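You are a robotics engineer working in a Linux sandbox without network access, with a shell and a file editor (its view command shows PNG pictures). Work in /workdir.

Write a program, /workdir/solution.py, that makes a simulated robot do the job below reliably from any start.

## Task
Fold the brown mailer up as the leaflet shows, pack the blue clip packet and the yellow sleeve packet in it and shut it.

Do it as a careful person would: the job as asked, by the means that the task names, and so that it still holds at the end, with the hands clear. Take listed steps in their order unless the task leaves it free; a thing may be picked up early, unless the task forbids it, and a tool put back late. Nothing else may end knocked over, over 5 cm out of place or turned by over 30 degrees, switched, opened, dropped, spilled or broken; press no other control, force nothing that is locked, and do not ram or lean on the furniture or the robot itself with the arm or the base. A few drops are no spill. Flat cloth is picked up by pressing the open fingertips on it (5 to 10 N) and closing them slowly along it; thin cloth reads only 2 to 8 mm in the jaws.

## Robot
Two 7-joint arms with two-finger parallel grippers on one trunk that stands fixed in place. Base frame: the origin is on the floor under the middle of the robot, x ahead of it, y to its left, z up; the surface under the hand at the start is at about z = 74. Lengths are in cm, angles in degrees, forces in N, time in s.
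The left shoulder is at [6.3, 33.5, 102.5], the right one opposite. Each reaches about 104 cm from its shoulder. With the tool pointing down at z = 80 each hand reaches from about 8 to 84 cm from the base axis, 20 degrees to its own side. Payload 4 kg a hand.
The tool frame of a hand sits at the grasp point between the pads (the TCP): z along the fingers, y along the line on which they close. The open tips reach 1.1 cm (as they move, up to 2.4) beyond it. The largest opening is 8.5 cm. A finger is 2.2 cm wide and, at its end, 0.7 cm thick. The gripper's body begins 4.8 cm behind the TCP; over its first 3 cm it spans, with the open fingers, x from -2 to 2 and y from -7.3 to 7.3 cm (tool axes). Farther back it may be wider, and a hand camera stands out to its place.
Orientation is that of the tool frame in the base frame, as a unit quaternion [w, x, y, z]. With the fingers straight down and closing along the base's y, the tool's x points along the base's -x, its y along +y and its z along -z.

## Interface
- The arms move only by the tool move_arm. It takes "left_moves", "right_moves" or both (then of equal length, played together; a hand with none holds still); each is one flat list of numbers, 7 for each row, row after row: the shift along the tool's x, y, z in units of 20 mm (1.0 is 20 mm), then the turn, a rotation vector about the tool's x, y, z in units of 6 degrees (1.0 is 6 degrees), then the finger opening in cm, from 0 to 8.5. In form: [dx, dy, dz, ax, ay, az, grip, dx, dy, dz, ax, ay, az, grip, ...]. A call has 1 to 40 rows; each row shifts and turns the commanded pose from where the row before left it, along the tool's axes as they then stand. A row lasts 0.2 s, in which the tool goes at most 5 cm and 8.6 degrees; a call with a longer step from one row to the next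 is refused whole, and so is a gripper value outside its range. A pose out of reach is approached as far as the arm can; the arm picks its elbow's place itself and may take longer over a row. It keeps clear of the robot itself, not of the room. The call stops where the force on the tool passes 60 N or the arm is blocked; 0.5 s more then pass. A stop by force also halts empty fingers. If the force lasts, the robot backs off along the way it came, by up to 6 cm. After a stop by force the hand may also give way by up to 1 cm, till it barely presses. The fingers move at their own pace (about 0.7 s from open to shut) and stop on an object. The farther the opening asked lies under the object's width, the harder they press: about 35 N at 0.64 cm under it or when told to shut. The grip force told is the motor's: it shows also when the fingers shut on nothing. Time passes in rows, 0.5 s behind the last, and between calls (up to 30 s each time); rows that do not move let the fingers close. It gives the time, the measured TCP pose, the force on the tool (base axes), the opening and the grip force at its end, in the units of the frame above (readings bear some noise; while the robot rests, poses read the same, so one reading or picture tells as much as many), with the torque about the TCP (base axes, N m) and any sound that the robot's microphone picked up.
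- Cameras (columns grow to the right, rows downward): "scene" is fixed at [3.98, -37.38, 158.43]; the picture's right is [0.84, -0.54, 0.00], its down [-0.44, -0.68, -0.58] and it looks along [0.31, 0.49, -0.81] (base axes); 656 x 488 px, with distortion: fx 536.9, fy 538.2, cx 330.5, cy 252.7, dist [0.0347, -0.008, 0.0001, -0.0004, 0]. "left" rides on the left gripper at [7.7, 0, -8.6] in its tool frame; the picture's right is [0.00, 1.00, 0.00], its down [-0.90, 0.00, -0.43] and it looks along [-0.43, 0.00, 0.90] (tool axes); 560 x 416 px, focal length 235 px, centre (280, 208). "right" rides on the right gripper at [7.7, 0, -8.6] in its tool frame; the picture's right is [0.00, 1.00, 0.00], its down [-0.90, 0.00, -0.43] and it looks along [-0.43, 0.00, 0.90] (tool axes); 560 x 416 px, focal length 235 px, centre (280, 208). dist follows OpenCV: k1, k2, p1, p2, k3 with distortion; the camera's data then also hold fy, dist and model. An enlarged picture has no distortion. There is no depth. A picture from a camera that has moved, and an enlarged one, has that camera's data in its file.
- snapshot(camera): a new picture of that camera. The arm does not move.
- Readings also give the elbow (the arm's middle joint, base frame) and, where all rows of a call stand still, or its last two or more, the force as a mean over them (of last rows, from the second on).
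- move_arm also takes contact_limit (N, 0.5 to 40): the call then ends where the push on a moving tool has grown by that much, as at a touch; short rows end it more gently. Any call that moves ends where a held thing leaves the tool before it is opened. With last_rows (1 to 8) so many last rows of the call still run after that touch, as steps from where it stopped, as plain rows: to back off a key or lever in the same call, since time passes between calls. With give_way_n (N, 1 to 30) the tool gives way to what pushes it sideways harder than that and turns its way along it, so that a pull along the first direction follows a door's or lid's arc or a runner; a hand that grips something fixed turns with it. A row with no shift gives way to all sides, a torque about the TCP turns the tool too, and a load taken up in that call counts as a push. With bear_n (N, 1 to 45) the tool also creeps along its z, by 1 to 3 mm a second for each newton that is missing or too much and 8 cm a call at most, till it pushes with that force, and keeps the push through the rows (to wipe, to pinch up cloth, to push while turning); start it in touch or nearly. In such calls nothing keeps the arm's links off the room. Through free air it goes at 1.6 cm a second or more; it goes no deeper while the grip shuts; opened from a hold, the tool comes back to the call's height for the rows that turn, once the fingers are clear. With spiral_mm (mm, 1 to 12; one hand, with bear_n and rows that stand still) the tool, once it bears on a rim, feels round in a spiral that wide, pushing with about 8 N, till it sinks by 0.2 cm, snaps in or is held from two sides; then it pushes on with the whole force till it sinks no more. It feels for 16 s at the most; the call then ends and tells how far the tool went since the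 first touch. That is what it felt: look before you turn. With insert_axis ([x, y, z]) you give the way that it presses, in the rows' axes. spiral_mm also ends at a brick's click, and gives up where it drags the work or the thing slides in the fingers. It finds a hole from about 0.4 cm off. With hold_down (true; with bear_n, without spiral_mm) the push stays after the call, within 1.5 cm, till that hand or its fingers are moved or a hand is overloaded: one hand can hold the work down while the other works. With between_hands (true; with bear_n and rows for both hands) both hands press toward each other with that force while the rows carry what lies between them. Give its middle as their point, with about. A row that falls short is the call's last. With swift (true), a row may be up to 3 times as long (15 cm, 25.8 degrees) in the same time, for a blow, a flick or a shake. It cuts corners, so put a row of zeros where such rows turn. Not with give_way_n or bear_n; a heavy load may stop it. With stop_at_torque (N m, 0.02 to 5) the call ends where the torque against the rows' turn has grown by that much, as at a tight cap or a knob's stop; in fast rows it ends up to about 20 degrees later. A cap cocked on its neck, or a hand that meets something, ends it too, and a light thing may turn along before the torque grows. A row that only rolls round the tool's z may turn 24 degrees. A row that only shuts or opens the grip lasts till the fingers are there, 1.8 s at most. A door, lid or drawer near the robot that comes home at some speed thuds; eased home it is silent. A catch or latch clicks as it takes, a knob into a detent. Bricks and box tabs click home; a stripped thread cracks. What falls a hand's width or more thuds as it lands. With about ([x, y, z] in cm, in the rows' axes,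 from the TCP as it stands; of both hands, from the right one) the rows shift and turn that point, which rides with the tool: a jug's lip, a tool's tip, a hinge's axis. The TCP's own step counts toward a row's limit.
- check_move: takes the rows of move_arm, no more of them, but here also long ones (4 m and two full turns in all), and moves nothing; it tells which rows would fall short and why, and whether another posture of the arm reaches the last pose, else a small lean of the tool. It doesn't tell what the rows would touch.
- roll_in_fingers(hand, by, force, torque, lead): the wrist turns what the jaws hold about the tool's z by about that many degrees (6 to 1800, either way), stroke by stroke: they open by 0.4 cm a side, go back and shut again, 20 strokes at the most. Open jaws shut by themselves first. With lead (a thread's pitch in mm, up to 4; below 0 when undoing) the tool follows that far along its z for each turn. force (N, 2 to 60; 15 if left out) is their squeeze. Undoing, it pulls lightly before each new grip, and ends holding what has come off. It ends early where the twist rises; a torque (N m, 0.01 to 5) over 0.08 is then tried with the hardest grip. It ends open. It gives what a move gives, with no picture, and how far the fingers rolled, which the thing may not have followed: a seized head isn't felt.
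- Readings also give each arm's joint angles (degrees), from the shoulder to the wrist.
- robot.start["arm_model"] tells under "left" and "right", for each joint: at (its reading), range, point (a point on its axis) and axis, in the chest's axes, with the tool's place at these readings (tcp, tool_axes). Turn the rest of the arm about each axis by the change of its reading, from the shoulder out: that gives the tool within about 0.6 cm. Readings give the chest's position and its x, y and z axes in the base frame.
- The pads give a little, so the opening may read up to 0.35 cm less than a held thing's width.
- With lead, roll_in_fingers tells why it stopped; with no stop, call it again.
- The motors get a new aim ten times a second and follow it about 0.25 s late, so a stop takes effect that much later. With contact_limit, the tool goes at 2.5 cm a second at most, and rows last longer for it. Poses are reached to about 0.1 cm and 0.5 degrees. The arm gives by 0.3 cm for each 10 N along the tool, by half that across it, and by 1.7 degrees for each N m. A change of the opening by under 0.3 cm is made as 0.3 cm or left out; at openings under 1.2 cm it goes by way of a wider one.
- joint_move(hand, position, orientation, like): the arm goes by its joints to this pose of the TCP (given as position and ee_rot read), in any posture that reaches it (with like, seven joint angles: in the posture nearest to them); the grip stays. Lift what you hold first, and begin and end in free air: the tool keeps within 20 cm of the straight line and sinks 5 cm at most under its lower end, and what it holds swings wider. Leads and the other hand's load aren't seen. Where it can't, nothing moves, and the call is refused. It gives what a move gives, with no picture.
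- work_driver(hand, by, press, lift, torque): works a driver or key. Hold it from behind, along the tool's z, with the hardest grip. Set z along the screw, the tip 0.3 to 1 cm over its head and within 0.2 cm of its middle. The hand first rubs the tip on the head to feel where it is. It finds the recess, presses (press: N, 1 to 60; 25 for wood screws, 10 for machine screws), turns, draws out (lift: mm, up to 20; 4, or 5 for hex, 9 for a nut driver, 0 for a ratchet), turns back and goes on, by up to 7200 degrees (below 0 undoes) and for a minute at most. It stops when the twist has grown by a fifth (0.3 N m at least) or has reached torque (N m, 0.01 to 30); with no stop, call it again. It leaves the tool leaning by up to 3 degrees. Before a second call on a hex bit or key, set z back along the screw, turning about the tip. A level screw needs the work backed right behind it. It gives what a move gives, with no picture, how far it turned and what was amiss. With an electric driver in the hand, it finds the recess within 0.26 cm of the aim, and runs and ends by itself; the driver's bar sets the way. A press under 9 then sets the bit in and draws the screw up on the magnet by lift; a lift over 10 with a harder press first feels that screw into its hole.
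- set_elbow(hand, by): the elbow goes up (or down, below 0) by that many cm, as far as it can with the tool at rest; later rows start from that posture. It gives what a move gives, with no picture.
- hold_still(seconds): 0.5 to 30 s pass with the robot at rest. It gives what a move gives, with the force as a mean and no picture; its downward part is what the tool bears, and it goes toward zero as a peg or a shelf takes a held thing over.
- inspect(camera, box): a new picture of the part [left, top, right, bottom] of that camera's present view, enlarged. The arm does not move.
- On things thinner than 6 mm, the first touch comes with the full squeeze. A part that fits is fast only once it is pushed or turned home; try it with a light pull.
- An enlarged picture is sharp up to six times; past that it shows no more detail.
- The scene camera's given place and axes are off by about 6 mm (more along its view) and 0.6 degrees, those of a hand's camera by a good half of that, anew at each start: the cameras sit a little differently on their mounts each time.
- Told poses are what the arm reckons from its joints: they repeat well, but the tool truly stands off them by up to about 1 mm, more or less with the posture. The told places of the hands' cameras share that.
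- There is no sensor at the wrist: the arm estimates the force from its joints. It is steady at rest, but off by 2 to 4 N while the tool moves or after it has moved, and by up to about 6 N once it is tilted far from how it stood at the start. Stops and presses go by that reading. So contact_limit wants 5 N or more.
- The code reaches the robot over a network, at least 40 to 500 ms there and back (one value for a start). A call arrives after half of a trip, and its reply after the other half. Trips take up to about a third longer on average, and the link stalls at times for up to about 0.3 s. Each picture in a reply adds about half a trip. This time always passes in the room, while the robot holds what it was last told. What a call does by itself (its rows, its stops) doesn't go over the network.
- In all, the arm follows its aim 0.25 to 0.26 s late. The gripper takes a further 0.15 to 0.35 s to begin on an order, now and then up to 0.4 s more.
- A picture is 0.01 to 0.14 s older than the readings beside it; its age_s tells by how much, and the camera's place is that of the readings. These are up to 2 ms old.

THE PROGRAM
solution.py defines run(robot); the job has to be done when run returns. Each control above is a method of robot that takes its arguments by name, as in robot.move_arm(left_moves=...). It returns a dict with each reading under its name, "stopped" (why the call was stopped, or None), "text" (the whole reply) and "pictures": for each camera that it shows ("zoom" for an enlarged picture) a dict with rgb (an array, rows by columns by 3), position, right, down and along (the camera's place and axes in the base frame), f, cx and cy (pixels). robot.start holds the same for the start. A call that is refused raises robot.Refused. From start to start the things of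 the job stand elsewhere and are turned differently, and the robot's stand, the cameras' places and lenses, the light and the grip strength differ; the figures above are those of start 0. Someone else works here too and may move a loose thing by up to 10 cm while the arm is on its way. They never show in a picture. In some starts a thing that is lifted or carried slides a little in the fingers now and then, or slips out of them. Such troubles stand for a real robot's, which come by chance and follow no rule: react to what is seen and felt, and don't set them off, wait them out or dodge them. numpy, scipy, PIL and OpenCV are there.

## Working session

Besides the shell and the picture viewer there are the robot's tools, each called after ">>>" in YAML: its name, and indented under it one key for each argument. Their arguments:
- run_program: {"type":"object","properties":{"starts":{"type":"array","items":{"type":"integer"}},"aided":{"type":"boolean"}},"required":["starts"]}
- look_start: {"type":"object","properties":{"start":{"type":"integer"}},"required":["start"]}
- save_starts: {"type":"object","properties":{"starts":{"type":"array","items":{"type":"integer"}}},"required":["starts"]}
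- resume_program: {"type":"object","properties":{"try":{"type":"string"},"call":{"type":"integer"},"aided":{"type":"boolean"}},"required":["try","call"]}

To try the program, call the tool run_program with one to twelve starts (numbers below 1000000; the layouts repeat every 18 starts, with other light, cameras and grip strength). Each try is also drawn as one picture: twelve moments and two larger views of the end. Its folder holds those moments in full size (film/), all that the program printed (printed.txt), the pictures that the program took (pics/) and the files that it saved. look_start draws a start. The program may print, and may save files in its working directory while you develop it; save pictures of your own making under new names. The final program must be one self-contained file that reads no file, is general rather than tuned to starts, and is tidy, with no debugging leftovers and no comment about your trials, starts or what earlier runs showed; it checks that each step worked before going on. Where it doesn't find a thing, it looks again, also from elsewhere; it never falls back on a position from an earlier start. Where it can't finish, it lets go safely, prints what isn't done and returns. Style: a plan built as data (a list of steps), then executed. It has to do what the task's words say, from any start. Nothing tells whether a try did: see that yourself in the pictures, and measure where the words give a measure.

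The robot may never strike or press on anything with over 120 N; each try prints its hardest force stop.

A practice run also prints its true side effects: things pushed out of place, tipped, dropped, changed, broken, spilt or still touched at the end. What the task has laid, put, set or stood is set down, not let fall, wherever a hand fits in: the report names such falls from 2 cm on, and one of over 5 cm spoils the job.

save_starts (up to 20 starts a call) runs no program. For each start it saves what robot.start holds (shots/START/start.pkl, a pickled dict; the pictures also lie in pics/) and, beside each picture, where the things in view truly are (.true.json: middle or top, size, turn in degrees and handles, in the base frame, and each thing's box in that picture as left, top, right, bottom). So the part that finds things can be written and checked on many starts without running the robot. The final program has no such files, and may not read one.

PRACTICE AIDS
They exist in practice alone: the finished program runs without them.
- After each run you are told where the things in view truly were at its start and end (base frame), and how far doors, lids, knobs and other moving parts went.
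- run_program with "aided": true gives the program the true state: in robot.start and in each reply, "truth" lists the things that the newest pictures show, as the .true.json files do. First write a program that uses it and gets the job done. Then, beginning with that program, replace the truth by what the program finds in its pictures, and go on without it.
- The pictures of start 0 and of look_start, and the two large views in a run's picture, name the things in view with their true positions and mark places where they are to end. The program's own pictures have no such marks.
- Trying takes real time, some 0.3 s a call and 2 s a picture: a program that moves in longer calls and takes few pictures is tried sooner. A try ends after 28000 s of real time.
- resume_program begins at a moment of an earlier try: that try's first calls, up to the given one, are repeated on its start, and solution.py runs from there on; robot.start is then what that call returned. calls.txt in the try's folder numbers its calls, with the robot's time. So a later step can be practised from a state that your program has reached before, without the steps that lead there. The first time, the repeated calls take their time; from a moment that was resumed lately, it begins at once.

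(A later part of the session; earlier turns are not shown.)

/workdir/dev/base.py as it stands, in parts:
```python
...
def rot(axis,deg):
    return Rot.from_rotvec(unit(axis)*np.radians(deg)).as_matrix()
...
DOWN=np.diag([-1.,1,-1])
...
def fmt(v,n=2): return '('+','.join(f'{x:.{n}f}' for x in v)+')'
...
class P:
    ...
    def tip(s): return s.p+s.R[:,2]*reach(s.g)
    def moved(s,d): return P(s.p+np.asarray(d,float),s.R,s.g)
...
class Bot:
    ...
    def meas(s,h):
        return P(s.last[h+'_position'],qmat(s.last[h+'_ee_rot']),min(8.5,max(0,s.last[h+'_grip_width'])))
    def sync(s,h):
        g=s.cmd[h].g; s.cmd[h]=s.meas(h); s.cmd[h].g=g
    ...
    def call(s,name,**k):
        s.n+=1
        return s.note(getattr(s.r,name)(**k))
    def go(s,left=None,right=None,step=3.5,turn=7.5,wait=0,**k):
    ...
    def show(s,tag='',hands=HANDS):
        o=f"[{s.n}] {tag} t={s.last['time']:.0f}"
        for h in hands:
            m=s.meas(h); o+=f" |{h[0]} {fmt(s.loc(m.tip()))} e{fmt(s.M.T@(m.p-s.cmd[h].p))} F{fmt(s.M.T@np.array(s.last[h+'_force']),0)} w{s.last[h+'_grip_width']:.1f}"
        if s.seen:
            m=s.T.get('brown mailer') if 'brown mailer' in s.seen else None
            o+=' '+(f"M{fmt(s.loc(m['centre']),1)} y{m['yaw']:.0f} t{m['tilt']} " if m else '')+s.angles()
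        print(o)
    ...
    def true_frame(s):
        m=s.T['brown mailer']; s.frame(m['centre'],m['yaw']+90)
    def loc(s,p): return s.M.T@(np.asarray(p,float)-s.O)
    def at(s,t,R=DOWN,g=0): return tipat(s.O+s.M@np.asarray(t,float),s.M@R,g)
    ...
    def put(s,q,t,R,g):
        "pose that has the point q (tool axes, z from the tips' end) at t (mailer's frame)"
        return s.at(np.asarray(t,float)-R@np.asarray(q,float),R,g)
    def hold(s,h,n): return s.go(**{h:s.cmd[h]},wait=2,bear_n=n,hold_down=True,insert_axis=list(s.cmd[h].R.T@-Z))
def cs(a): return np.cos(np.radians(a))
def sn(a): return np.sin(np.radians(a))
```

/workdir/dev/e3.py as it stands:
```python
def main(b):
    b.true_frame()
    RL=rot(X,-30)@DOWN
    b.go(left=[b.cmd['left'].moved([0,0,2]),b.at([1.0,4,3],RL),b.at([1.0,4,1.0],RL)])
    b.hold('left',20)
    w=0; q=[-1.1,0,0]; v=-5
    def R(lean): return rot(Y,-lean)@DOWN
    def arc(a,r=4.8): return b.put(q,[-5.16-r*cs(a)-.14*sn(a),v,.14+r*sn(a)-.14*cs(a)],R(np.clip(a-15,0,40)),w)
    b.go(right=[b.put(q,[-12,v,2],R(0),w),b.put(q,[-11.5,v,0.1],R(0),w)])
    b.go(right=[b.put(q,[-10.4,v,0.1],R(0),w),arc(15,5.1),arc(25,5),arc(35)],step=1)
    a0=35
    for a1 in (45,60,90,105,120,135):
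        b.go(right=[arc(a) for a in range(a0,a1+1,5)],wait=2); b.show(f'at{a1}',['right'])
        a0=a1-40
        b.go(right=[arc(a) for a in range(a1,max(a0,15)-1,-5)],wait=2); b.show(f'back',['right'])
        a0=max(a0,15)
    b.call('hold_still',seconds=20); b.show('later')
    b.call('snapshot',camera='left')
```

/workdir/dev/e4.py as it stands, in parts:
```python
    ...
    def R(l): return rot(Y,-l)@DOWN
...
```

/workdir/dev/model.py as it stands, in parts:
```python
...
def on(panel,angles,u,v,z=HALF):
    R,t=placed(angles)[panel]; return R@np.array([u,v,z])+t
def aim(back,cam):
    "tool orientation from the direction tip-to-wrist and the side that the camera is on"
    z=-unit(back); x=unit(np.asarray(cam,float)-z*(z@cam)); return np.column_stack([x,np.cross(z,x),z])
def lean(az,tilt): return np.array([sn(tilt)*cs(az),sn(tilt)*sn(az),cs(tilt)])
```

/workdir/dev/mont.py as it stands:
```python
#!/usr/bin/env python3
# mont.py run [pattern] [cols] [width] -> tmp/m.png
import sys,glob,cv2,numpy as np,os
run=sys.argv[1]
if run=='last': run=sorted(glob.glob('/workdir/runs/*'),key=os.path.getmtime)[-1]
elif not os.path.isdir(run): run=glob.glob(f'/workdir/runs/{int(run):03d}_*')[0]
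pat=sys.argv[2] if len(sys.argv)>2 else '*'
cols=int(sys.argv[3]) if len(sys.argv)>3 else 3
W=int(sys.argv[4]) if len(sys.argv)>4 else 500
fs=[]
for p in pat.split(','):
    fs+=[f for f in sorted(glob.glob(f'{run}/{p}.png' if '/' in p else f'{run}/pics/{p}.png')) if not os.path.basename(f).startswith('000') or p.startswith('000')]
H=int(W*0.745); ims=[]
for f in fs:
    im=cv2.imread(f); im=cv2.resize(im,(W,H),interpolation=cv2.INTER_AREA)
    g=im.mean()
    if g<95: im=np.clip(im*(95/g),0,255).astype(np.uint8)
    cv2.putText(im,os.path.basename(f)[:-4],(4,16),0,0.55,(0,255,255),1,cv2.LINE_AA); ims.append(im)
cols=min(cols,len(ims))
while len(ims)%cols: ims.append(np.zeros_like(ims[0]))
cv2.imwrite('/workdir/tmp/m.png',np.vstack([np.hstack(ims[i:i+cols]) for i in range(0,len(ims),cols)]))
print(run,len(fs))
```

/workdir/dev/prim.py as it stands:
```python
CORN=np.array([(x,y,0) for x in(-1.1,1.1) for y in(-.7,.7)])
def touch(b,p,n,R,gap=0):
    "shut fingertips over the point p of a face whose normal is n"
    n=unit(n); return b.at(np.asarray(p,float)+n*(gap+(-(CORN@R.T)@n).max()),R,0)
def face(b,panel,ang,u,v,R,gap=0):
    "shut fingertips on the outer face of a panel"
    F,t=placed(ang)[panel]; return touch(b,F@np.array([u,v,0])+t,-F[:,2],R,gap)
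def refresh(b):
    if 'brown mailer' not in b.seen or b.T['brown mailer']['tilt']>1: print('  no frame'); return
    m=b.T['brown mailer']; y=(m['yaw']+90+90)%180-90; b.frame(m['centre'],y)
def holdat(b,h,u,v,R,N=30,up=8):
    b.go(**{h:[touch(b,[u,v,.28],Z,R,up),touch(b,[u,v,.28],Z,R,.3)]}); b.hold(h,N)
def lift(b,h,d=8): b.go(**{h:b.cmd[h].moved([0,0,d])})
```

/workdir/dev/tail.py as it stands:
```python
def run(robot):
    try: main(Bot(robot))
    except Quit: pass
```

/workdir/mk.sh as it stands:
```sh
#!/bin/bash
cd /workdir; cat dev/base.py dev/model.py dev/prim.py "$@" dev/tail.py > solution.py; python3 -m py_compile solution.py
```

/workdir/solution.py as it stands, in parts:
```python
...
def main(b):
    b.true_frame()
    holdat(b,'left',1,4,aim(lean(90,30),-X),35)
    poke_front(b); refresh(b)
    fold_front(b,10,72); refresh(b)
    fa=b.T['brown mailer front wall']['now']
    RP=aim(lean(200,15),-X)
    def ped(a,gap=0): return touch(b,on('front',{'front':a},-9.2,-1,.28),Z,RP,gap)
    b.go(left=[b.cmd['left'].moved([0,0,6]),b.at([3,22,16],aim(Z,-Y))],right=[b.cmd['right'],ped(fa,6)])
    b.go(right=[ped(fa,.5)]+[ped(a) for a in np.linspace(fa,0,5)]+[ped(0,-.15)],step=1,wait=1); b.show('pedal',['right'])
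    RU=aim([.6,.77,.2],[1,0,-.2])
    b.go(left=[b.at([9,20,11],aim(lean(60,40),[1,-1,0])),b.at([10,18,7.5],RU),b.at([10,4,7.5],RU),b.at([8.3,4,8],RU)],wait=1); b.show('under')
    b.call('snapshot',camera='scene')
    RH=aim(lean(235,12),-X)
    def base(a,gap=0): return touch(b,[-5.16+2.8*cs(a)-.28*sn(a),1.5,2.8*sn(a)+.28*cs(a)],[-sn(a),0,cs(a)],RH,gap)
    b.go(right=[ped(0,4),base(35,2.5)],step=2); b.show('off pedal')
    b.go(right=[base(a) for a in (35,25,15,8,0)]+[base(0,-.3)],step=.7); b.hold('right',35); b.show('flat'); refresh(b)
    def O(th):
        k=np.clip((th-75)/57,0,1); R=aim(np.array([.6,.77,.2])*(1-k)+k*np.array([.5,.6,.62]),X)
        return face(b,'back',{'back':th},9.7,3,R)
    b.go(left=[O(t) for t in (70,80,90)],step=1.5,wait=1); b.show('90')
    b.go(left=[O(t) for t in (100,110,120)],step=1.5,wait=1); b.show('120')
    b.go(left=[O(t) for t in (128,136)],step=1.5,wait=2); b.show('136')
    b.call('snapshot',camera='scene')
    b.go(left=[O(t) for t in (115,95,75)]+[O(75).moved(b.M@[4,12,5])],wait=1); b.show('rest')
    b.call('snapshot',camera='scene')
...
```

```bash
cd /workdir && sed -n '/^def main/,/^def run/p' runs/014_start10/solution.py && cat runs/014_start10/printed.txt && for r in 012 013; do sed -n '/^def main/,/^def run/p' runs/${r}_start10/solution.py; cat runs/${r}_start10/printed.txt; done | cut -c1-200
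```

```text
def main(b):
    b.true_frame()
    RL=rot(X,-35)@rot(Y,15)@DOWN
    w=0; q=[-1.1,0,0]
    def R(lean): return rot(Y,-lean)@DOWN
    v=-2.5
    b.go(left=[b.at([3.5,v,8],RL),b.at([3.5,v,1.0],RL)],right=[b.put(q,[-12,v,10],R(0),w),b.put(q,[-11.6,v,1],R(0),w)])
    b.hold('left',35)
    for step,over,z0,l0,l1 in [(1.0,.9,-.1,0,0),(1.0,.9,-.2,0,-15),(1.0,.9,-.2,0,15),(3,.9,-.2,0,0),(1.0,.5,-.2,0,0),(1.0,.9,-.2,-15,-15)]:
        b.true_frame()
        def arc(a): return b.put(q,[-5.16-5.9*cs(a)+over,v,z0+5.9*sn(a)],R(l0+(l1-l0)*a/36),w)
        b.go(right=[b.put(q,[-11.8,v,1.0],R(l0),w),b.put(q,[-11.6,v,0.0],R(l0),w),b.put(q,[-11.3,v,z0],R(l0),w),arc(0)],step=1,wait=1); b.show(f'push {step,over,z0,l0,l1}',['right'])
        b.go(right=[arc(a) for a in ((9,18,27,36) if step==1 else (18,36))],step=step*1.1); b.show('up',['right'])
        b.go(right=b.cmd['right'].moved([-4,0,0]),wait=1); b.show('off',['right'])
        if b.T['brown mailer front wall']['now']>6: break
def run(robot):
[3] push (1.0, 0.9, -0.1, 0, 0) t=8 |r (-12.06,-2.46,0.03) e(-0.79,0.05,0.13) F(-10,-2,4) w0.0 M(0.1,0.0,0.1) y-91 t0 
[4] up t=9 |r (-10.13,-2.44,3.38) e(-0.02,0.06,0.01) F(-1,-0,0) w0.0 M(0.1,0.0,0.1) y-91 t0 
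[5] off t=10 |r (-14.15,-2.55,3.43) e(-0.04,0.02,0.06) F(-0,1,0) w0.0 M(0.1,0.0,0.1) y-91 t0 
[6] push (1.0, 0.9, -0.2, 0, -15) t=13 |r (-12.05,-2.44,-0.01) e(-0.78,0.07,0.19) F(-12,-2,7) w0.0 M(0.1,0.0,0.1) y-91 t0 
[7] up t=15 |r (-10.16,-2.50,3.54) e(-0.07,0.00,-0.01) F(1,-0,-0) w0.0 M(0.1,0.0,0.1) y-91 t0 
[8] off t=16 |r (-14.15,-2.53,3.57) e(-0.07,0.04,0.02) F(0,-1,-0) w0.0 M(0.1,0.0,0.1) y-90 t0 
[9] push (1.0, 0.9, -0.2, 0, 15) t=19 |r (-12.12,-2.37,0.01) e(-0.83,0.13,0.21) F(-11,-0,6) w0.0 M(0.0,-0.1,0.1) y-90 t0 
[10] up t=20 |r (-10.96,-2.42,2.91) e(-0.84,0.08,-0.06) F(-12,-2,2) w0.0 M(0.3,-0.1,0.1) y-90 t0 BW=0 FW=32 LOW=1 ROW=1
[11] off t=22 |r (-14.11,-2.50,2.96) e(-0.02,0.01,-0.02) F(1,0,-0) w0.0 M(0.3,-0.1,0.1) y-90 t0 FW=10 LOW=1 ROW=1
[2] hold t=5 |l (5.27,1.49,10.42) e(0.00,0.00,0.00) F(2,-2,1) w0.0 |r (-9.41,-7.43,11.97) e(3.28,-4.93,11.00) F(-0,-1,1) w1.1 M(0.0,0.0,0.1) y-91 t0 
[3] push t=8 |r (-7.19,-7.43,11.05) e(3.26,-4.93,11.05) F(-1,-0,0) w0.0 M(0.0,0.0,0.1) y-91 t0 
[4] arc5 t=9 |r (-7.13,-7.38,11.61) e(3.30,-4.88,11.09) F(-0,-0,-0) w0.0 M(0.0,0.0,0.1) y-91 t0 
[5] arc10 t=11 |r (-7.06,-7.47,12.07) e(3.30,-4.96,11.04) F(-1,0,-0) w0.0 M(0.0,0.0,0.1) y-91 t0 
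[7] arc15 t=13 |r (-6.97,-7.41,12.58) e(3.28,-4.90,11.05) F(-1,0,-0) w0.0 M(0.0,0.0,0.1) y-91 t0 
[8] arc20 t=14 |r (-6.82,-7.40,13.11) e(3.27,-4.90,11.09) F(-0,0,-0) w0.0 M(0.0,0.0,0.1) y-91 t0 
[9] arc25 t=16 |r (-6.60,-7.39,13.56) e(3.30,-4.89,11.06) F(-1,0,-0) w0.0 M(0.0,0.0,0.1) y-91 t0 
[10] arc30 t=17 |r (-6.33,-7.43,14.04) e(3.33,-4.92,11.09) F(-1,0,0) w0.0 M(0.0,0.0,0.1) y-91 t0 
[12] arc35 t=19 |r (-6.10,-7.39,14.53) e(3.28,-4.89,11.14) F(-1,1,-0) w0.0 M(0.0,0.0,0.1) y-91 t0 
[13] off t=21 |l (5.27,1.49,10.44) e(0.00,0.00,0.02) F(2,-2,2) w0.0 |r (-10.08,-7.49,14.50) e(3.30,-4.92,11.11) F(-0,0,-0) w0.0 M(0.0,0.0,0.1) y-91 t0 
[14] later t=27 |r (-10.07,-7.50,14.49) e(3.31,-4.93,11.10) F(-0,0,-0) w0.0 M(0.0,0.0,0.1) y-91 t0 
def main(b):
    b.true_frame()
    RL=rot(X,-35)@rot(Y,15)@DOWN
    w=0; q=[-1.1,0,0]
    def R(lean): return rot(Y,-lean)@DOWN
    v=-2.5
    b.go(left=[b.at([3.5,v,8],RL),b.at([3.5,v,1.0],RL)],right=[b.put(q,[-12,v,10],R(0),w),b.put(q,[-11.6,v,1],R(0),w)])
    b.hold('left',42); b.show('hold')
    def arc(a,lean=0,r=4.2): return b.put(q,[-5.16-5.9*cs(a)+(5.9-r),v,.0+5.9*sn(a)],R(lean),w)
    b.go(right=[b.put(q,[-11.5,v,0.0],R(0),w),arc(0)],step=0.5,wait=2); b.show('push',['right'])
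    for a in (5,10,15,20,25,30,35):
        b.go(right=arc(a),step=0.3,wait=2); b.show(f'arc{a}',['right'])
        if a in (10,30): b.call('snapshot',camera='right')
    b.go(right=b.cmd['right'].moved([-4,0,0]),wait=2); b.show('off')
    b.call('hold_still',seconds=5); b.show('later',['right'])
def run(robot):
[2] hold t=5 |l (3.43,-2.53,0.54) e(0.00,0.00,0.00) F(-4,3,31) w0.0 |r (-12.72,-2.48,1.00) e(-0.02,0.02,-0.00) F(-1,-0,-0) w0.0 M(0.0,0.0,0.1) y-91 t0 
[3] push t=8 |r (-11.62,-2.40,0.05) e(-1.12,0.10,0.05) F(-14,-1,2) w0.0 M(0.5,0.0,0.1) y-91 t0 ROW=0
[4] arc5 t=10 |r (-11.59,-2.43,0.33) e(-1.10,0.07,-0.19) F(-13,0,-1) w0.0 M(0.5,0.0,0.1) y-91 t0 FW=3 ROW=0
[5] arc10 t=11 |r (-11.50,-2.45,0.91) e(-1.08,0.05,-0.12) F(-13,0,-2) w0.0 M(0.5,0.0,0.2) y-91 t0 FW=8 ROW=0
[7] arc15 t=13 |r (-11.40,-2.45,1.37) e(-1.09,0.05,-0.16) F(-14,-1,-2) w0.0 M(0.6,0.0,0.2) y-91 t0 FW=12 ROW=0
[8] arc20 t=15 |r (-10.16,-2.49,2.03) e(-0.05,0.00,0.01) F(0,-0,-0) w0.0 M(0.6,0.0,0.1) y-91 t0 ROW=0
[9] arc25 t=16 |r (-9.96,-2.51,2.56) e(-0.05,-0.01,0.06) F(-0,-1,-1) w0.0 M(0.6,0.0,0.1) y-91 t0 ROW=0
[10] arc30 t=18 |r (-9.68,-2.46,2.95) e(-0.01,0.03,-0.00) F(-0,-0,-1) w0.0 M(0.6,0.0,0.1) y-91 t0 ROW=0
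[12] arc35 t=20 |r (-9.40,-2.46,3.45) e(-0.01,0.04,0.06) F(-0,-1,-1) w0.0 M(0.6,0.0,0.1) y-91 t0 ROW=0
[13] off t=21 |l (3.94,-2.58,0.55) e(0.47,-0.03,0.00) F(2,1,40) w0.0 |r (-13.40,-2.53,3.45) e(-0.02,0.04,0.06) F(-1,0,0) w0.0 M(0.6,0.0,0.1) y-91 t0 ROW=0
[14] later t=27 |r (-13.41,-2.54,3.43) e(-0.02,0.03,0.04) F(-1,0,0) w0.0 M(0.6,0.0,0.1) y-91 t0 ROW=0
```

```bash
cd /workdir && cat > dev/e5.py <<'E'
def main(b):
    b.true_frame()
    holdat(b,'left',3,4,aim(lean(80,35),-X),42)
    def trial(kind,over,l0,l1,top=18,zend=0):
        refresh(b)
        if kind=='side': g=0; q=[-1.1,0,0]; R0=DOWN
        else:
            g=8.5 if kind=='pad' else 0; R0=aim(Z,-Y); sy=np.sign(R0[0,1])
            q=[0,-sy*4.25,0] if kind=='pad' else [0,sy*.7,0]
        def arc(a,o=over): return b.put(q,[-5.16-(5.9-o)*cs(a),-4,-.15+(5.9)*sn(a)+zend*a/top],rot(Y,-(l0+(l1-l0)*a/top))@R0,g)
        b.go(right=[arc(0,-.8).moved([0,0,2]),arc(0,-.6)],step=1.5)
        b.go(right=arc(0),step=.5,wait=1); out=[]
        for a in [0]+list(range(6,top+1,6)):
            if a: b.go(right=arc(a),step=.7)
            F=b.M.T@np.array(b.last['right_force']); w=b.T['brown mailer front wall']['now'] if 'brown mailer front wall' in b.seen else -9
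            c=b.meas('right'); z=(c.tip()+c.R@q)[2]-74
            out.append(f"{w:.0f}@{z-5.9*sn(w):.2f}({F[0]:.0f},{F[2]:.0f})")
        b.go(right=b.cmd['right'].moved(b.M@[-3,0,0]))
        print(kind,over,l0,l1,' '.join(out),'rest',b.T['brown mailer front wall']['now'])
    for a in [('side',.4,0,0),('side',1.2,0,0),('side',.8,0,10),('back',.4,0,0),('back',1.2,0,0),('back',.8,0,10),('pad',.3,4,4),('pad',.6,4,4),('pad',1.2,4,4),('pad',.8,4,14)]: trial(*a)
    trial('pad',1.0,4,24,42)
E
./mk.sh dev/e5.py
```

```text
(no output)
```

>>> run_program:
  starts: [10]
  aided: true

```text
start 10: the program ran to its end; ended at 97 s after 72 calls; force stops 0; side effects: mailer is still touched; picture: runs/017_start10/film.png
truly, at the start (base frame, cm): brown mailer middle [39.0, 18.6, 74.1], turned -91.0 degrees; blue clip packet middle [45.9, -17.6, 76.2], turned -109.0 degrees; brown mailer inside top [39.4, 18.6, 74.3], turned -91.0 degrees; yellow sleeve packet middle [37.4, -14.7, 76.2], turned -109.0 degrees; brown mailer left lid wing middle [55.2, 28.3, 74.1], turned to 0.0 degrees (shut 90.0, open 0.0); brown mailer left back ear middle [47.1, 29.3, 74.1], turned to 0.0 degrees (shut 90.0, open 0.0); spares work board middle [40.7, -15.8, 74.7], turned -109.0 degrees; brown mailer left wall top middle [39.2, 33.7, 74.1], turned to -0.0 degrees (shut 90.0, open 0.0); brown mailer left inner wall middle [39.3, 36.9, 74.1], turned to -0.0 degrees (shut 90.0, open 0.0); brown mailer left outer wall middle [39.2, 30.4, 74.1], turned to -0.0 degrees (shut 90.0, open 0.0); brown mailer lid middle [55.1, 18.4, 74.1], turned to -0.0 degrees (shut 90.0, open 0.0); brown mailer back wall middle [47.2, 18.5, 74.1], turned to -0.0 degrees (shut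 90.0, open 0.0); brown mailer tuck flap middle [62.7, 18.3, 74.1], turned to -0.0 degrees (shut 90.0, open 0.0); brown mailer left front ear middle [31.2, 29.5, 74.1], turned to -0.0 degrees (shut 90.0, open 0.0); brown mailer right inner wall middle [38.8, 0.4, 74.1], turned to -0.0 degrees (shut 90.0, open 0.0); brown mailer right wall top middle [38.8, 3.6, 74.1], turned to -0.0 degrees (shut 90.0, open 0.0)
truly, at the end (base frame, cm): brown mailer middle [40.4, 18.1, 74.1], turned -84.0 degrees; blue clip packet middle [45.9, -17.6, 76.2], turned -109.0 degrees; brown mailer inside top [40.8, 18.2, 74.3], turned -84.0 degrees; yellow sleeve packet middle [37.4, -14.7, 76.2], turned -109.0 degrees; brown mailer front wall middle [32.5, 17.3, 74.8], turned to 13.5 degrees (shut 90.0, open 0.0); brown mailer left back ear middle [47.1, 29.7, 74.2], turned to 0.1 degrees (shut 90.0, open 0.0); brown mailer left outer wall middle [39.1, 29.9, 74.2], turned to 0.3 degrees (shut 90.0, open 0.0); brown mailer back wall middle [48.5, 19.0, 74.2], turned to 0.2 degrees (shut 90.0, open 0.0); brown mailer right front ear middle [33.8, 6.6, 74.8], turned to -0.0 degrees (shut 90.0, open 0.0); brown mailer left wall top middle [38.8, 33.1, 74.2], turned to -0.0 degrees (shut 90.0, open 0.0); brown mailer left front ear middle [31.4, 28.0, 74.8], turned to 0.0 degrees (shut 90.0, open 0.0); brown mailer right outer wall middle [41.7, 6.4, 74.2], turned to 0.9 degrees (shut 90.0, open 0.0); brown mailer left inner wall middle [38.4, 36.3, 74.2], turned to -0.0 degrees (shut 90.0, open 0.0); brown mailer left lid wing middle [55.3, 29.7, 74.2], turned to -0.0 degrees (shut 90.0, open 0.0); brown mailer lid middle [56.4, 19.9, 74.2], turned to -0.3 degrees (shut 90.0, open 0.0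); brown mailer right wall top middle [42.1, 3.2, 74.2], turned to -0.2 degrees (shut 90.0, open 0.0)
truly, parts that move: brown mailer left lid wing turns from 90 (shut) to 0 (open) degrees: 0 at the start, 0 to 0 on the way, -0 at the end; brown mailer left back ear turns from 90 (shut) to 0 (open) degrees: 0 at the start, 0 to 0.1 on the way, 0.1 at the end; brown mailer left wall top turns from 90 (shut) to 0 (open) degrees: -0 at the start, -0 to -0 on the way, -0 at the end; brown mailer left inner wall turns from 90 (shut) to 0 (open) degrees: -0 at the start, -0 to -0 on the way, -0 at the end; brown mailer left outer wall turns from 90 (shut) to 0 (open) degrees: -0 at the start, -0 to 0.3 on the way, 0.3 at the end; brown mailer lid turns from 90 (shut) to 0 (open) degrees: -0 at the start, -0.3 to -0 on the way, -0.3 at the end; brown mailer back wall turns from 90 (shut) to 0 (open) degrees: -0 at the start, -0 to 0.3 on the way, 0.2 at the end; brown mailer tuck flap turns from 90 (shut) to 0 (open) degrees: -0 at the start, -0 to -0 on the way, -0 at the end
side 0.4 0 0 -0@-0.00(-5,6) 2@0.06(-5,-0) 1@0.98(-0,0) 1@1.60(-0,-0) rest 1.1
side 1.2 0 0 1@-0.10(-14,8) 2@-0.07(-10,-0) 8@-0.05(-9,-2) 13@-0.02(-9,-2) rest -0.0
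side 0.8 0 10 -0@-0.01(-9,7) 2@0.05(-7,-1) 7@0.11(-7,-1) -0@1.69(-0,0) rest -0.0
back 0.4 0 0 -0@0.01(-6,6) 3@0.01(-5,-1) 0@1.10(-1,1) 0@1.66(-0,1) rest 0.2
back 1.2 0 0 0@-0.01(-14,5) 2@0.01(-11,0) 8@-0.02(-10,-1) 14@-0.01(-10,-2) rest -0.0
back 0.8 0 10 -0@-0.01(-10,5) 4@0.02(-7,-0) 8@0.01(-7,-0) 13@0.09(-8,-1) rest -0.0
pad 0.3 4 4 -0@0.06(-5,3) 4@0.04(-4,-1) 0@1.14(0,1) 0@1.71(-0,0) rest 0.2
pad 0.6 4 4 0@-0.01(-8,4) 4@0.02(-8,-1) 8@0.02(-8,-1) 14@0.07(-7,-3) rest -0.0
pad 1.2 4 4 -0@0.02(-15,6) 3@0.01(-13,0) 8@0.02(-13,-1) 14@0.01(-13,-1) rest -0.0
pad 0.8 4 14 -0@0.02(-11,5) 3@0.05(-9,-1) 8@0.09(-8,-2) 14@0.08(-9,-2) rest -0.0
pad 1.0 4 24 -0@0.03(-14,6) 3@0.03(-12,-0) 8@0.04(-11,-0) 14@0.04(-11,-1) 20@0.04(-10,-0) 27@0.10(-10,1) 33@0.17(-9,2) 38@0.23(-9,2) rest 13.5
```

```bash
cd /workdir && cat >> dev/prim.py <<'E'
def ang(b,n): return b.T['brown mailer '+n]['now']
def pry(b,h,hinge,out,L,side,over=1.2,g=6,rise=1.5,dbg=False):
    "lift the free edge of a flat panel (hinge point, outward direction) with one finger and hand it to the other"
    out=np.array(out,float); al=np.cross(Z,out)*side; R0=aim(Z,out); hinge=np.array(hinge,float)
    s=np.sign(R0[:,1]@al); A=[-1.1,s*g/2,0]; B=[-1.1,-s*(g/2+.35),0]
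    def R(yaw,roll,back=0): return rot(np.cross(Z,out),back)@rot(Z,yaw*side)@rot(out,roll*side)@R0
    def edge(z,o): return hinge+out*(np.sqrt(L*L-max(z,0)**2)-o)+Z*z
    def a(z,o,roll,yaw=8): return b.put(A,edge(z,o)+al*g/2,R(yaw,roll),g)
    roll=np.degrees(np.arcsin((rise-.35)/(g+.7)))
    b.go(**{h:[a(0,-.9,0).moved([0,0,3]),a(0,-.9,0).moved([0,0,.6]),a(-.15,-.7,0)]},step=2)
    b.go(**{h:[a(-.15,over,0),a(rise*.4,over,roll*.4),a(rise,over,roll)]},step=.6)
    if dbg: b.show('A up',[h])
    def bb(z,o,back): return b.put(B,edge(z,o)-al*(g/2+.35)-Z*(rise-.4),R(-8,roll,back),g)
    b.go(**{h:bb(rise,over,0)},turn=4)
    if dbg: b.show('B in',[h])
    b.go(**{h:[bb(rise+.8,over+.2,10),bb(rise+1.6,over+.4,25)]},step=.7,turn=5)
    if dbg: b.show('B up',[h])
E
cat > dev/e4.py <<'E'
def fold_front(b,a0,a1,v=-2,g=0,enter=True):
    q=[-1.1,0,0]
    def R(l): return rot(Y,-l)@DOWN
    def arc(a,r=4.7): return b.put(q,[-5.16-r*cs(a)-.14*sn(a),v,.14+r*sn(a)-.14*cs(a)],R(np.clip(a-15,0,40)),g)
    if enter: b.go(right=[arc(a0-15).moved(b.M@[-2,0,6]),arc(a0-15).moved(b.M@[-2,0,0])])
    b.go(right=[arc(a) for a in list(range(a0,a1,8))+[a1]],wait=2); b.show(f'at{a1}',['right'])
    b.go(right=[arc(a1-25),arc(a1-45),arc(a1-45).moved(b.M@[-2.5,0,0]),arc(a1-45).moved(b.M@[-2.5,0,7])]); b.show('front',['right'])
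def main(b):
    b.true_frame()
    holdat(b,'left',2.5,2,aim(lean(80,30),-X),40)
    pry(b,'right',[-5.16,-1.2,0],-X,5.89,-1,dbg=True)
    fold_front(b,45,74,v=-1.2,g=6,enter=False); refresh(b)
    fa=ang(b,'front wall')
    RP=aim(lean(230,15),-X)
    def ped(a,gap=0): return touch(b,on('front',{'front':a},-9.2,-1,.28),Z,RP,gap)
    b.go(left=[b.cmd['left'].moved([0,0,6]),b.at([3,22,16],aim(Z,-Y))],right=[b.cmd['right'],ped(fa,6)])
    b.go(right=[ped(fa,.5)]+[ped(a) for a in np.linspace(fa,0,5)]+[ped(0,-.15)],step=1,wait=1); b.show('pedal',['right'])
    RU=aim([.42,.88,.2],[1,0,-.4])
    b.go(left=[b.at([10,20,13],aim(lean(60,40),[1,-1,0])),b.at([11.5,17,9],RU),b.at([11.5,6.3,9],RU),b.at([10.8,6.3,10],RU)],wait=1); b.show('under')
    b.call('snapshot',camera='scene')
    RH=aim(lean(260,14),-X)
    def base(a,gap=0): return touch(b,[-5.16+2.8*cs(a)-.28*sn(a),2.5,2.8*sn(a)+.28*cs(a)],[-sn(a),0,cs(a)],RH,gap)
    b.go(right=[ped(0,4),base(35,2.5)],step=2); b.show('off pedal')
    b.go(right=[base(a) for a in (35,25,15,8,0)]+[base(0,-.3)],step=.7); b.hold('right',35); b.show('flat'); refresh(b)
    def O(th):
        k=np.clip((th-90)/42,0,1); R=aim(np.array([.52,.7,.5])*(1-k)+k*np.array([.5,.6,.62]),X)
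        return face(b,'back',{'back':th},9.7,3.5,R)
    b.go(left=[O(90)],step=1.5,wait=1); b.show('90')
    b.go(left=[O(t) for t in (100,110,120)],step=1.5,wait=1); b.show('120')
    b.go(left=[O(t) for t in (128,136)],step=1.5,wait=2); b.show('136')
    b.call('snapshot',camera='scene')
    b.go(left=[O(t) for t in (115,95,75)]+[O(75).moved(b.M@[4,12,5])],wait=1); b.show('rest')
    b.call('snapshot',camera='scene')
E
./mk.sh dev/e4.py
```

```text
(no output)
```

>>> run_program:
  starts: [10]
  aided: true

```text
start 10: the program ran to its end; ended at 50 s after 21 calls; force stops 0; side effects: mailer is still touched; picture: runs/018_start10/film.png
truly, at the start (base frame, cm): brown mailer middle [39.0, 18.6, 74.1], turned -91.0 degrees; blue clip packet middle [45.9, -17.6, 76.2], turned -109.0 degrees; brown mailer inside top [39.4, 18.6, 74.3], turned -91.0 degrees; yellow sleeve packet middle [37.4, -14.7, 76.2], turned -109.0 degrees; brown mailer left lid wing middle [55.2, 28.3, 74.1], turned to 0.0 degrees (shut 90.0, open 0.0); brown mailer left back ear middle [47.1, 29.3, 74.1], turned to 0.0 degrees (shut 90.0, open 0.0); spares work board middle [40.7, -15.8, 74.7], turned -109.0 degrees; brown mailer left wall top middle [39.2, 33.7, 74.1], turned to -0.0 degrees (shut 90.0, open 0.0); brown mailer left inner wall middle [39.3, 36.9, 74.1], turned to -0.0 degrees (shut 90.0, open 0.0); brown mailer left outer wall middle [39.2, 30.4, 74.1], turned to -0.0 degrees (shut 90.0, open 0.0); brown mailer lid middle [55.1, 18.4, 74.1], turned to -0.0 degrees (shut 90.0, open 0.0); brown mailer back wall middle [47.2, 18.5, 74.1], turned to -0.0 degrees (shut 90.0, open 0.0); brown mailer tuck flap middle [62.7, 18.3, 74.1], turned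 to -0.0 degrees (shut 90.0, open 0.0); brown mailer left front ear middle [31.2, 29.5, 74.1], turned to -0.0 degrees (shut 90.0, open 0.0); brown mailer right inner wall middle [38.8, 0.4, 74.1], turned to -0.0 degrees (shut 90.0, open 0.0); brown mailer right wall top middle [38.8, 3.6, 74.1], turned to -0.0 degrees (shut 90.0, open 0.0)
truly, at the end (base frame, cm): brown mailer middle [39.2, 18.1, 74.1], turned -93.0 degrees; blue clip packet middle [45.9, -17.6, 76.2], turned -109.0 degrees; brown mailer inside top [39.6, 18.1, 74.3], turned -93.0 degrees; brown mailer front wall middle [31.4, 18.5, 75.3], turned to 23.2 degrees (shut 90.0, open 0.0); brown mailer left outer wall middle [39.7, 29.9, 74.2], turned to 0.1 degrees (shut 90.0, open 0.0); brown mailer left front ear middle [32.0, 29.2, 75.3], turned to 0.0 degrees (shut 90.0, open 0.0); brown mailer back wall middle [47.3, 17.7, 74.2], turned to -0.0 degrees (shut 90.0, open 0.0); brown mailer left lid wing middle [55.7, 27.2, 74.2], turned to 0.4 degrees (shut 90.0, open 0.0); brown mailer left back ear middle [47.6, 28.5, 74.2], turned to 0.1 degrees (shut 90.0, open 0.0); brown mailer left wall top middle [39.9, 33.2, 74.2], turned to -0.0 degrees (shut 90.0, open 0.0); brown mailer right front ear middle [30.9, 7.8, 75.3], turned to 0.0 degrees (shut 90.0, open 0.0); brown mailer right outer wall middle [38.6, 6.3, 74.2], turned to 0.1 degrees (shut 90.0, open 0.0); brown mailer left inner wall middle [40.1, 36.4, 74.2], turned to -0.0 degrees (shut 90.0, open 0.0); brown mailer right back ear middle [46.6, 7.0, 74.2], turned to 0.0 degrees (shut 90.0, open 0.0); brown mailer right wall top middle [38.5, 3.0, 74.2], turned to -0.0 degrees (shut 90.0, open 0.0); brown mailer lid middle [55.2, 17.3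, 74.2], turned to 0.1 degrees (shut 90.0, open 0.0)
truly, parts that move: brown mailer left lid wing turns from 90 (shut) to 0 (open) degrees: 0 at the start, 0 to 0.4 on the way, 0.4 at the end; brown mailer left back ear turns from 90 (shut) to 0 (open) degrees: 0 at the start, 0 to 0.1 on the way, 0.1 at the end; brown mailer left wall top turns from 90 (shut) to 0 (open) degrees: -0 at the start, -0 to -0 on the way, -0 at the end; brown mailer left inner wall turns from 90 (shut) to 0 (open) degrees: -0 at the start, -0 to -0 on the way, -0 at the end; brown mailer left outer wall turns from 90 (shut) to 0 (open) degrees: -0 at the start, -0 to 0.5 on the way, 0.1 at the end; brown mailer lid turns from 90 (shut) to 0 (open) degrees: -0 at the start, -0.2 to 0.1 on the way, 0.1 at the end; brown mailer back wall turns from 90 (shut) to 0 (open) degrees: -0 at the start, -0.3 to 0.3 on the way, -0 at the end; brown mailer tuck flap turns from 90 (shut) to 0 (open) degrees: -0 at the start, -0 to -0 on the way, -0 at the end
[4] A up t=13 |r (-12.08,-0.88,0.74) e(-0.90,0.09,-0.22) F(-12,2,-1) w5.9 M(0.3,0.0,0.1) y-91 t0 FW=12 LOW=0
[5] B in t=15 |r (-11.94,-1.51,0.78) e(-0.71,-0.08,-0.18) F(-9,-0,-1) w5.9 M(0.4,-0.1,0.1) y-90 t0 FW=12 LOW=0
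[6] B up t=17 |r (-10.78,-1.46,1.71) e(-0.56,-0.01,-0.13) F(-8,-1,-0) w5.9 M(0.5,-0.1,0.1) y-89 t0 FW=29 LOW=0
[7] at74 t=19 |r (-7.60,-1.15,3.92) e(-0.18,0.04,0.03) F(-4,0,-2) w5.9 M(0.6,-0.1,0.1) y-89 t0 FW=66 LOW=0
[8] front t=21 |r (-12.92,-1.20,9.05) e(-0.03,-0.00,0.03) F(-0,1,-1) w5.9 M(0.6,-0.1,0.1) y-89 t0 FW=31 LOW=0
[10] pedal t=28 |r (-9.16,-0.95,0.51) e(0.04,0.05,0.06) F(-1,0,3) w0.0 M(-0.6,0.0,1.8) y-89 t18 FW=18
[11] under t=34 |l (10.88,6.25,8.31) e(0.07,-0.05,-1.69) F(2,-4,1) w0.0 |r (-9.14,-0.94,0.51) e(0.06,0.06,0.06) F(-0,0,3) w0.0 M(-0.5,-0.4,1.9) y-92 t19 FW=19
[13] off pedal t=36 |l (10.89,6.27,8.31) e(0.08,-0.03,-1.68) F(2,-5,2) w0.0 |r (-4.78,2.54,4.48) e(0.09,0.04,-0.00) F(-0,-1,2) w0.0 M(-0.5,-0.5,0.2) y-93 t0 FW=23
[15] flat t=40 |l (10.86,6.24,8.33) e(0.05,-0.06,-1.66) F(2,-5,2) w0.0 |r (-2.22,2.66,0.30) e(0.00,0.00,0.00) F(-4,-9,31) w0.0 M(-0.5,-0.5,0.1) y-93 t0 FW=23
[16] 90 t=42 |l (6.26,3.41,3.11) e(0.03,-0.09,-1.57) F(1,-2,2) w0.0 |r (-1.92,3.05,0.29) e(0.01,0.02,-0.01) F(-4,-10,34) w0.0 M(0.1,0.1,0.1) y-93 t0 FW=23
[17] 120 t=44 |l (3.79,3.50,2.95) e(0.02,-0.00,-1.64) F(2,-3,0) w0.0 |r (-1.91,3.07,0.29) e(0.02,0.04,-0.01) F(-4,-10,34) w0.0 M(0.1,0.1,0.1) y-93 t0 FW=23
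[18] 136 t=46 |l (2.52,3.50,2.37) e(0.04,-0.00,-1.56) F(2,-3,0) w0.0 |r (-1.89,3.10,0.32) e(0.04,0.07,0.02) F(-3,-9,34) w0.0 M(0.1,0.1,0.1) y-93 t0 FW=23
[20] rest t=49 |l (11.65,15.47,7.54) e(0.08,-0.03,-1.65) F(0,-3,2) w0.0 |r (-1.89,3.13,0.33) e(0.04,0.10,0.02) F(-4,-9,33) w0.0 M(0.1,0.1,0.1) y-93 t0 FW=23
```

```bash
cd /workdir && python3 dev/mont.py 18 '*scene' 3 640
```

```text
/workdir/runs/018_start10 3
```

View /workdir/tmp/m.png

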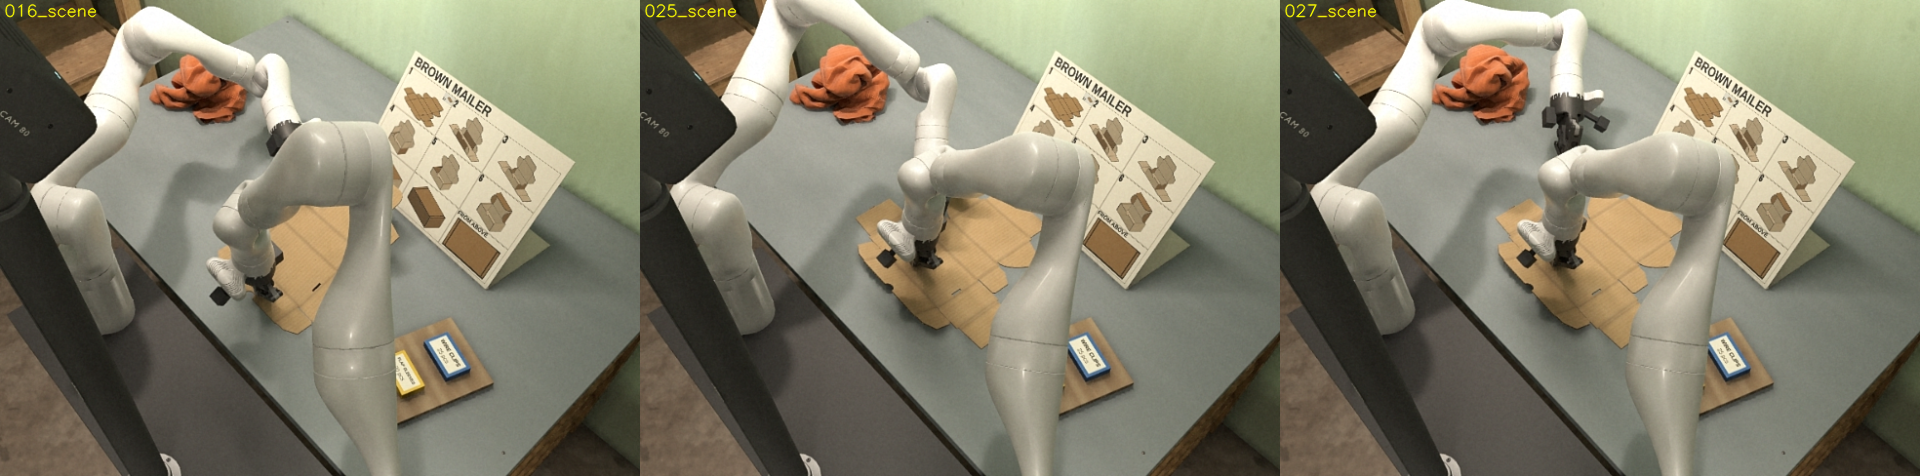

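```bash
cd /workdir && cat >> dev/prim.py <<'E'
def unhold(b,h,d=7):
    b.go(**{h:b.cmd[h].moved([0,0,d+1.5])},wait=1); b.sync(h)
def where(b,n):
    t=b.T['brown mailer '+n]; return fmt(b.loc(t['centre']),1) if 'brown mailer '+n in b.seen else '?'
E
python3 - <<'E'
s=open('/workdir/dev/e4.py').read()
i=s.index("    fold_front(b,45,74")
j=s.index("    def O(th)")
s=s[:i]+'''    fold_front(b,45,92,v=-1.2,g=6,enter=False); refresh(b)
    fa=ang(b,'front wall'); unhold(b,'left')
    RP=aim(lean(270,10),-X)
    def ped(a,gap=0): return touch(b,on('front',{'front':a},-11.05,-2.6,.28)+[.3,0,0],Z,RP,gap)
    b.go(left=b.at([3,22,18],aim(Z,-Y)),right=ped(fa,3))
    b.go(right=[ped(fa,.5)]+[ped(a) for a in np.linspace(fa,0,7)]+[ped(0,-.15)],step=1,wait=1); b.show('pedal',['right'])
    print(where(b,'left lid wing'),where(b,'left back ear'))
    RU=aim([.45,.86,.22],[1,0,-.4])
    b.go(left=[b.at([11,21,15],aim(lean(60,40),[1,-1,0])),b.at([12,17,9.5],RU),b.at([12,6.3,9.5],RU),b.at([10.6,6.3,12],RU)],wait=1); b.show('under')
    print(where(b,'left lid wing'),where(b,'left back ear'))
    b.call('snapshot',camera='left')
    RH=aim(lean(260,14),-X)
    def base(a,gap=0): return touch(b,[-5.16+2.8*cs(a)-.28*sn(a),2.5,2.8*sn(a)+.28*cs(a)],[-sn(a),0,cs(a)],RH,gap)
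    b.go(right=[ped(0,4),base(40,2.5)],step=2); b.show('off pedal')
    ta=(40,30,20,10,0)
    b.go(right=[base(a) for a in ta]+[base(0,-.3)],left=[b.at([9.6+a/40,6,9+3*a/40],RU) for a in ta],step=.7); b.hold('right',35); b.show('flat'); refresh(b)
'''+s[j:]
s=s.replace("b.call('snapshot',camera='scene')","b.call('snapshot',camera='left')")
open('/workdir/dev/e4.py','w').write(s)
E
./mk.sh dev/e4.py
```

```text
(no output)
```

>>> run_program:
  starts: [10]
  aided: true

```text
start 10: the program ran to its end; ended at 53 s after 22 calls; force stops 0; side effects: mailer is still touched; picture: runs/019_start10/film.png
truly, at the start (base frame, cm): brown mailer middle [39.0, 18.6, 74.1], turned -91.0 degrees; blue clip packet middle [45.9, -17.6, 76.2], turned -109.0 degrees; brown mailer inside top [39.4, 18.6, 74.3], turned -91.0 degrees; yellow sleeve packet middle [37.4, -14.7, 76.2], turned -109.0 degrees; brown mailer left lid wing middle [55.2, 28.3, 74.1], turned to 0.0 degrees (shut 90.0, open 0.0); brown mailer left back ear middle [47.1, 29.3, 74.1], turned to 0.0 degrees (shut 90.0, open 0.0); spares work board middle [40.7, -15.8, 74.7], turned -109.0 degrees; brown mailer left wall top middle [39.2, 33.7, 74.1], turned to -0.0 degrees (shut 90.0, open 0.0); brown mailer left inner wall middle [39.3, 36.9, 74.1], turned to -0.0 degrees (shut 90.0, open 0.0); brown mailer left outer wall middle [39.2, 30.4, 74.1], turned to -0.0 degrees (shut 90.0, open 0.0); brown mailer lid middle [55.1, 18.4, 74.1], turned to -0.0 degrees (shut 90.0, open 0.0); brown mailer back wall middle [47.2, 18.5, 74.1], turned to -0.0 degrees (shut 90.0, open 0.0); brown mailer tuck flap middle [62.7, 18.3, 74.1], turned to -0.0 degrees (shut 90.0, open 0.0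); brown mailer left front ear middle [31.2, 29.5, 74.1], turned to -0.0 degrees (shut 90.0, open 0.0); brown mailer right inner wall middle [38.8, 0.4, 74.1], turned to -0.0 degrees (shut 90.0, open 0.0); brown mailer right wall top middle [38.8, 3.6, 74.1], turned to -0.0 degrees (shut 90.0, open 0.0)
truly, at the end (base frame, cm): brown mailer middle [39.4, 17.8, 74.1], turned -94.0 degrees; blue clip packet middle [45.9, -17.6, 76.2], turned -109.0 degrees; brown mailer inside top [39.8, 17.7, 74.3], turned -94.0 degrees; yellow sleeve packet middle [37.4, -14.7, 76.2], turned -109.0 degrees; brown mailer front wall middle [31.7, 18.3, 75.6], turned to 30.9 degrees (shut 90.0, open 0.0); brown mailer left front ear middle [32.5, 29.0, 75.6], turned to 0.0 degrees (shut 90.0, open 0.0); brown mailer left outer wall middle [40.2, 29.5, 74.2], turned to 0.3 degrees (shut 90.0, open 0.0); brown mailer back wall middle [47.5, 17.2, 74.2], turned to -0.0 degrees (shut 90.0, open 0.0); brown mailer left lid wing middle [56.0, 26.5, 74.2], turned to 0.6 degrees (shut 90.0, open 0.0); brown mailer left back ear middle [48.0, 28.0, 74.2], turned to 0.1 degrees (shut 90.0, open 0.0); brown mailer left wall top middle [40.4, 32.8, 74.2], turned to -0.0 degrees (shut 90.0, open 0.0); brown mailer right front ear middle [31.1, 7.6, 75.6], turned to 0.0 degrees (shut 90.0, open 0.0); brown mailer right outer wall middle [38.6, 6.0, 74.2], turned to 0.3 degrees (shut 90.0, open 0.0); brown mailer left inner wall middle [40.6, 36.0, 74.2], turned to -0.0 degrees (shut 90.0, open 0.0); brown mailer right back ear middle [46.6, 6.5, 74.2], turned to 0.0 degrees (shut 90.0, open 0.0); brown mailer right wall top middle [38.4, 2.7, 74.2], turned to -0.0 degrees (shut 90.0, open 0.0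)
truly, parts that move: brown mailer left lid wing turns from 90 (shut) to 0 (open) degrees: 0 at the start, 0 to 0.6 on the way, 0.6 at the end; brown mailer left back ear turns from 90 (shut) to 0 (open) degrees: 0 at the start, 0 to 0.1 on the way, 0.1 at the end; brown mailer left wall top turns from 90 (shut) to 0 (open) degrees: -0 at the start, -0 to -0 on the way, -0 at the end; brown mailer left inner wall turns from 90 (shut) to 0 (open) degrees: -0 at the start, -0 to -0 on the way, -0 at the end; brown mailer left outer wall turns from 90 (shut) to 0 (open) degrees: -0 at the start, -0 to 0.9 on the way, 0.3 at the end; brown mailer lid turns from 90 (shut) to 0 (open) degrees: -0 at the start, -0.1 to 0.1 on the way, 0.1 at the end; brown mailer back wall turns from 90 (shut) to 0 (open) degrees: -0 at the start, -0.4 to 0.2 on the way, -0 at the end; brown mailer tuck flap turns from 90 (shut) to 0 (open) degrees: -0 at the start, -0 to -0 on the way, -0 at the end
[4] A up t=13 |r (-12.14,-0.91,0.68) e(-0.96,0.07,-0.28) F(-11,2,-1) w5.9 M(0.2,0.0,0.1) y-91 t0 FW=11 LOW=1
[5] B in t=15 |r (-11.97,-1.51,0.72) e(-0.75,-0.07,-0.24) F(-9,-1,-1) w5.9 M(0.4,-0.1,0.1) y-90 t0 FW=11 LOW=1
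[6] B up t=16 |r (-10.72,-1.45,1.73) e(-0.51,-0.01,-0.11) F(-7,-1,0) w5.9 M(0.5,-0.2,0.1) y-89 t0 FW=30 LOW=1
[7] at92 t=19 |r (-6.21,-1.05,4.31) e(-0.24,0.14,0.19) F(-4,1,2) w6.0 M(0.6,-0.2,0.1) y-89 t0 FW=83 LOW=1
[8] front t=22 |r (-11.93,-1.13,9.83) e(-0.04,0.07,-0.05) F(0,0,-0) w5.9 M(0.6,-0.2,0.1) y-89 t0 FW=41 LOW=1
[11] pedal t=31 |r (-10.77,-2.57,0.38) e(-0.02,0.03,0.13) F(-1,0,5) w0.0 M(-0.5,0.1,2.3) y-89 t24 FW=24
? (6.7,10.8,5.5)
[12] under t=36 |l (10.69,6.27,11.97) e(0.09,-0.03,-0.04) F(0,-4,2) w0.0 |r (-10.80,-2.53,0.38) e(-0.05,0.08,0.13) F(-0,0,4) w0.0 M(-0.4,-0.7,2.4) y-93 t25 FW=25 LLW=1
(14.8,8.0,9.2) (7.6,9.5,5.8)
[14] off pedal t=39 |l (10.70,6.28,11.96) e(0.10,-0.02,-0.05) F(0,-4,2) w0.0 |r (-5.31,2.57,4.49) e(0.01,0.08,-0.05) F(-0,0,1) w0.0 M(-0.3,-0.8,0.2) y-94 t0 FW=31 LLW=1
[16] flat t=44 |l (9.64,5.94,9.05) e(0.04,-0.05,0.04) F(1,-4,3) w0.0 |r (-2.38,2.64,0.30) e(0.00,0.00,0.00) F(-5,-9,30) w0.0 M(-0.3,-0.7,0.1) y-94 t0 FW=31 LLW=1
[17] 90 t=46 |l (6.31,3.41,4.74) e(0.07,-0.08,0.06) F(1,-3,1) w0.0 |r (-2.33,3.17,0.29) e(0.02,0.02,-0.01) F(-4,-11,34) w0.0 M(0.0,0.0,0.1) y-94 t0 FW=31 LLW=1
[18] 120 t=47 |l (3.79,3.49,4.67) e(0.02,-0.00,0.07) F(2,-5,1) w0.0 |r (-2.33,3.19,0.29) e(0.02,0.04,-0.01) F(-4,-11,34) w0.0 M(0.0,0.0,0.1) y-94 t0 FW=31 LLW=1
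[19] 136 t=49 |l (2.54,3.41,3.99) e(0.05,-0.09,0.07) F(0,-4,2) w0.0 |r (-2.30,3.20,0.28) e(0.05,0.05,-0.02) F(-4,-10,33) w0.0 M(0.1,0.0,0.1) y-94 t0 FW=31 LLW=1
[21] rest t=52 |l (11.70,15.38,9.13) e(0.13,-0.12,-0.07) F(2,-2,2) w0.0 |r (-2.29,3.23,0.29) e(0.05,0.08,-0.02) F(-4,-10,33) w0.0 M(0.1,0.1,0.1) y-94 t0 FW=31 LLW=1
```

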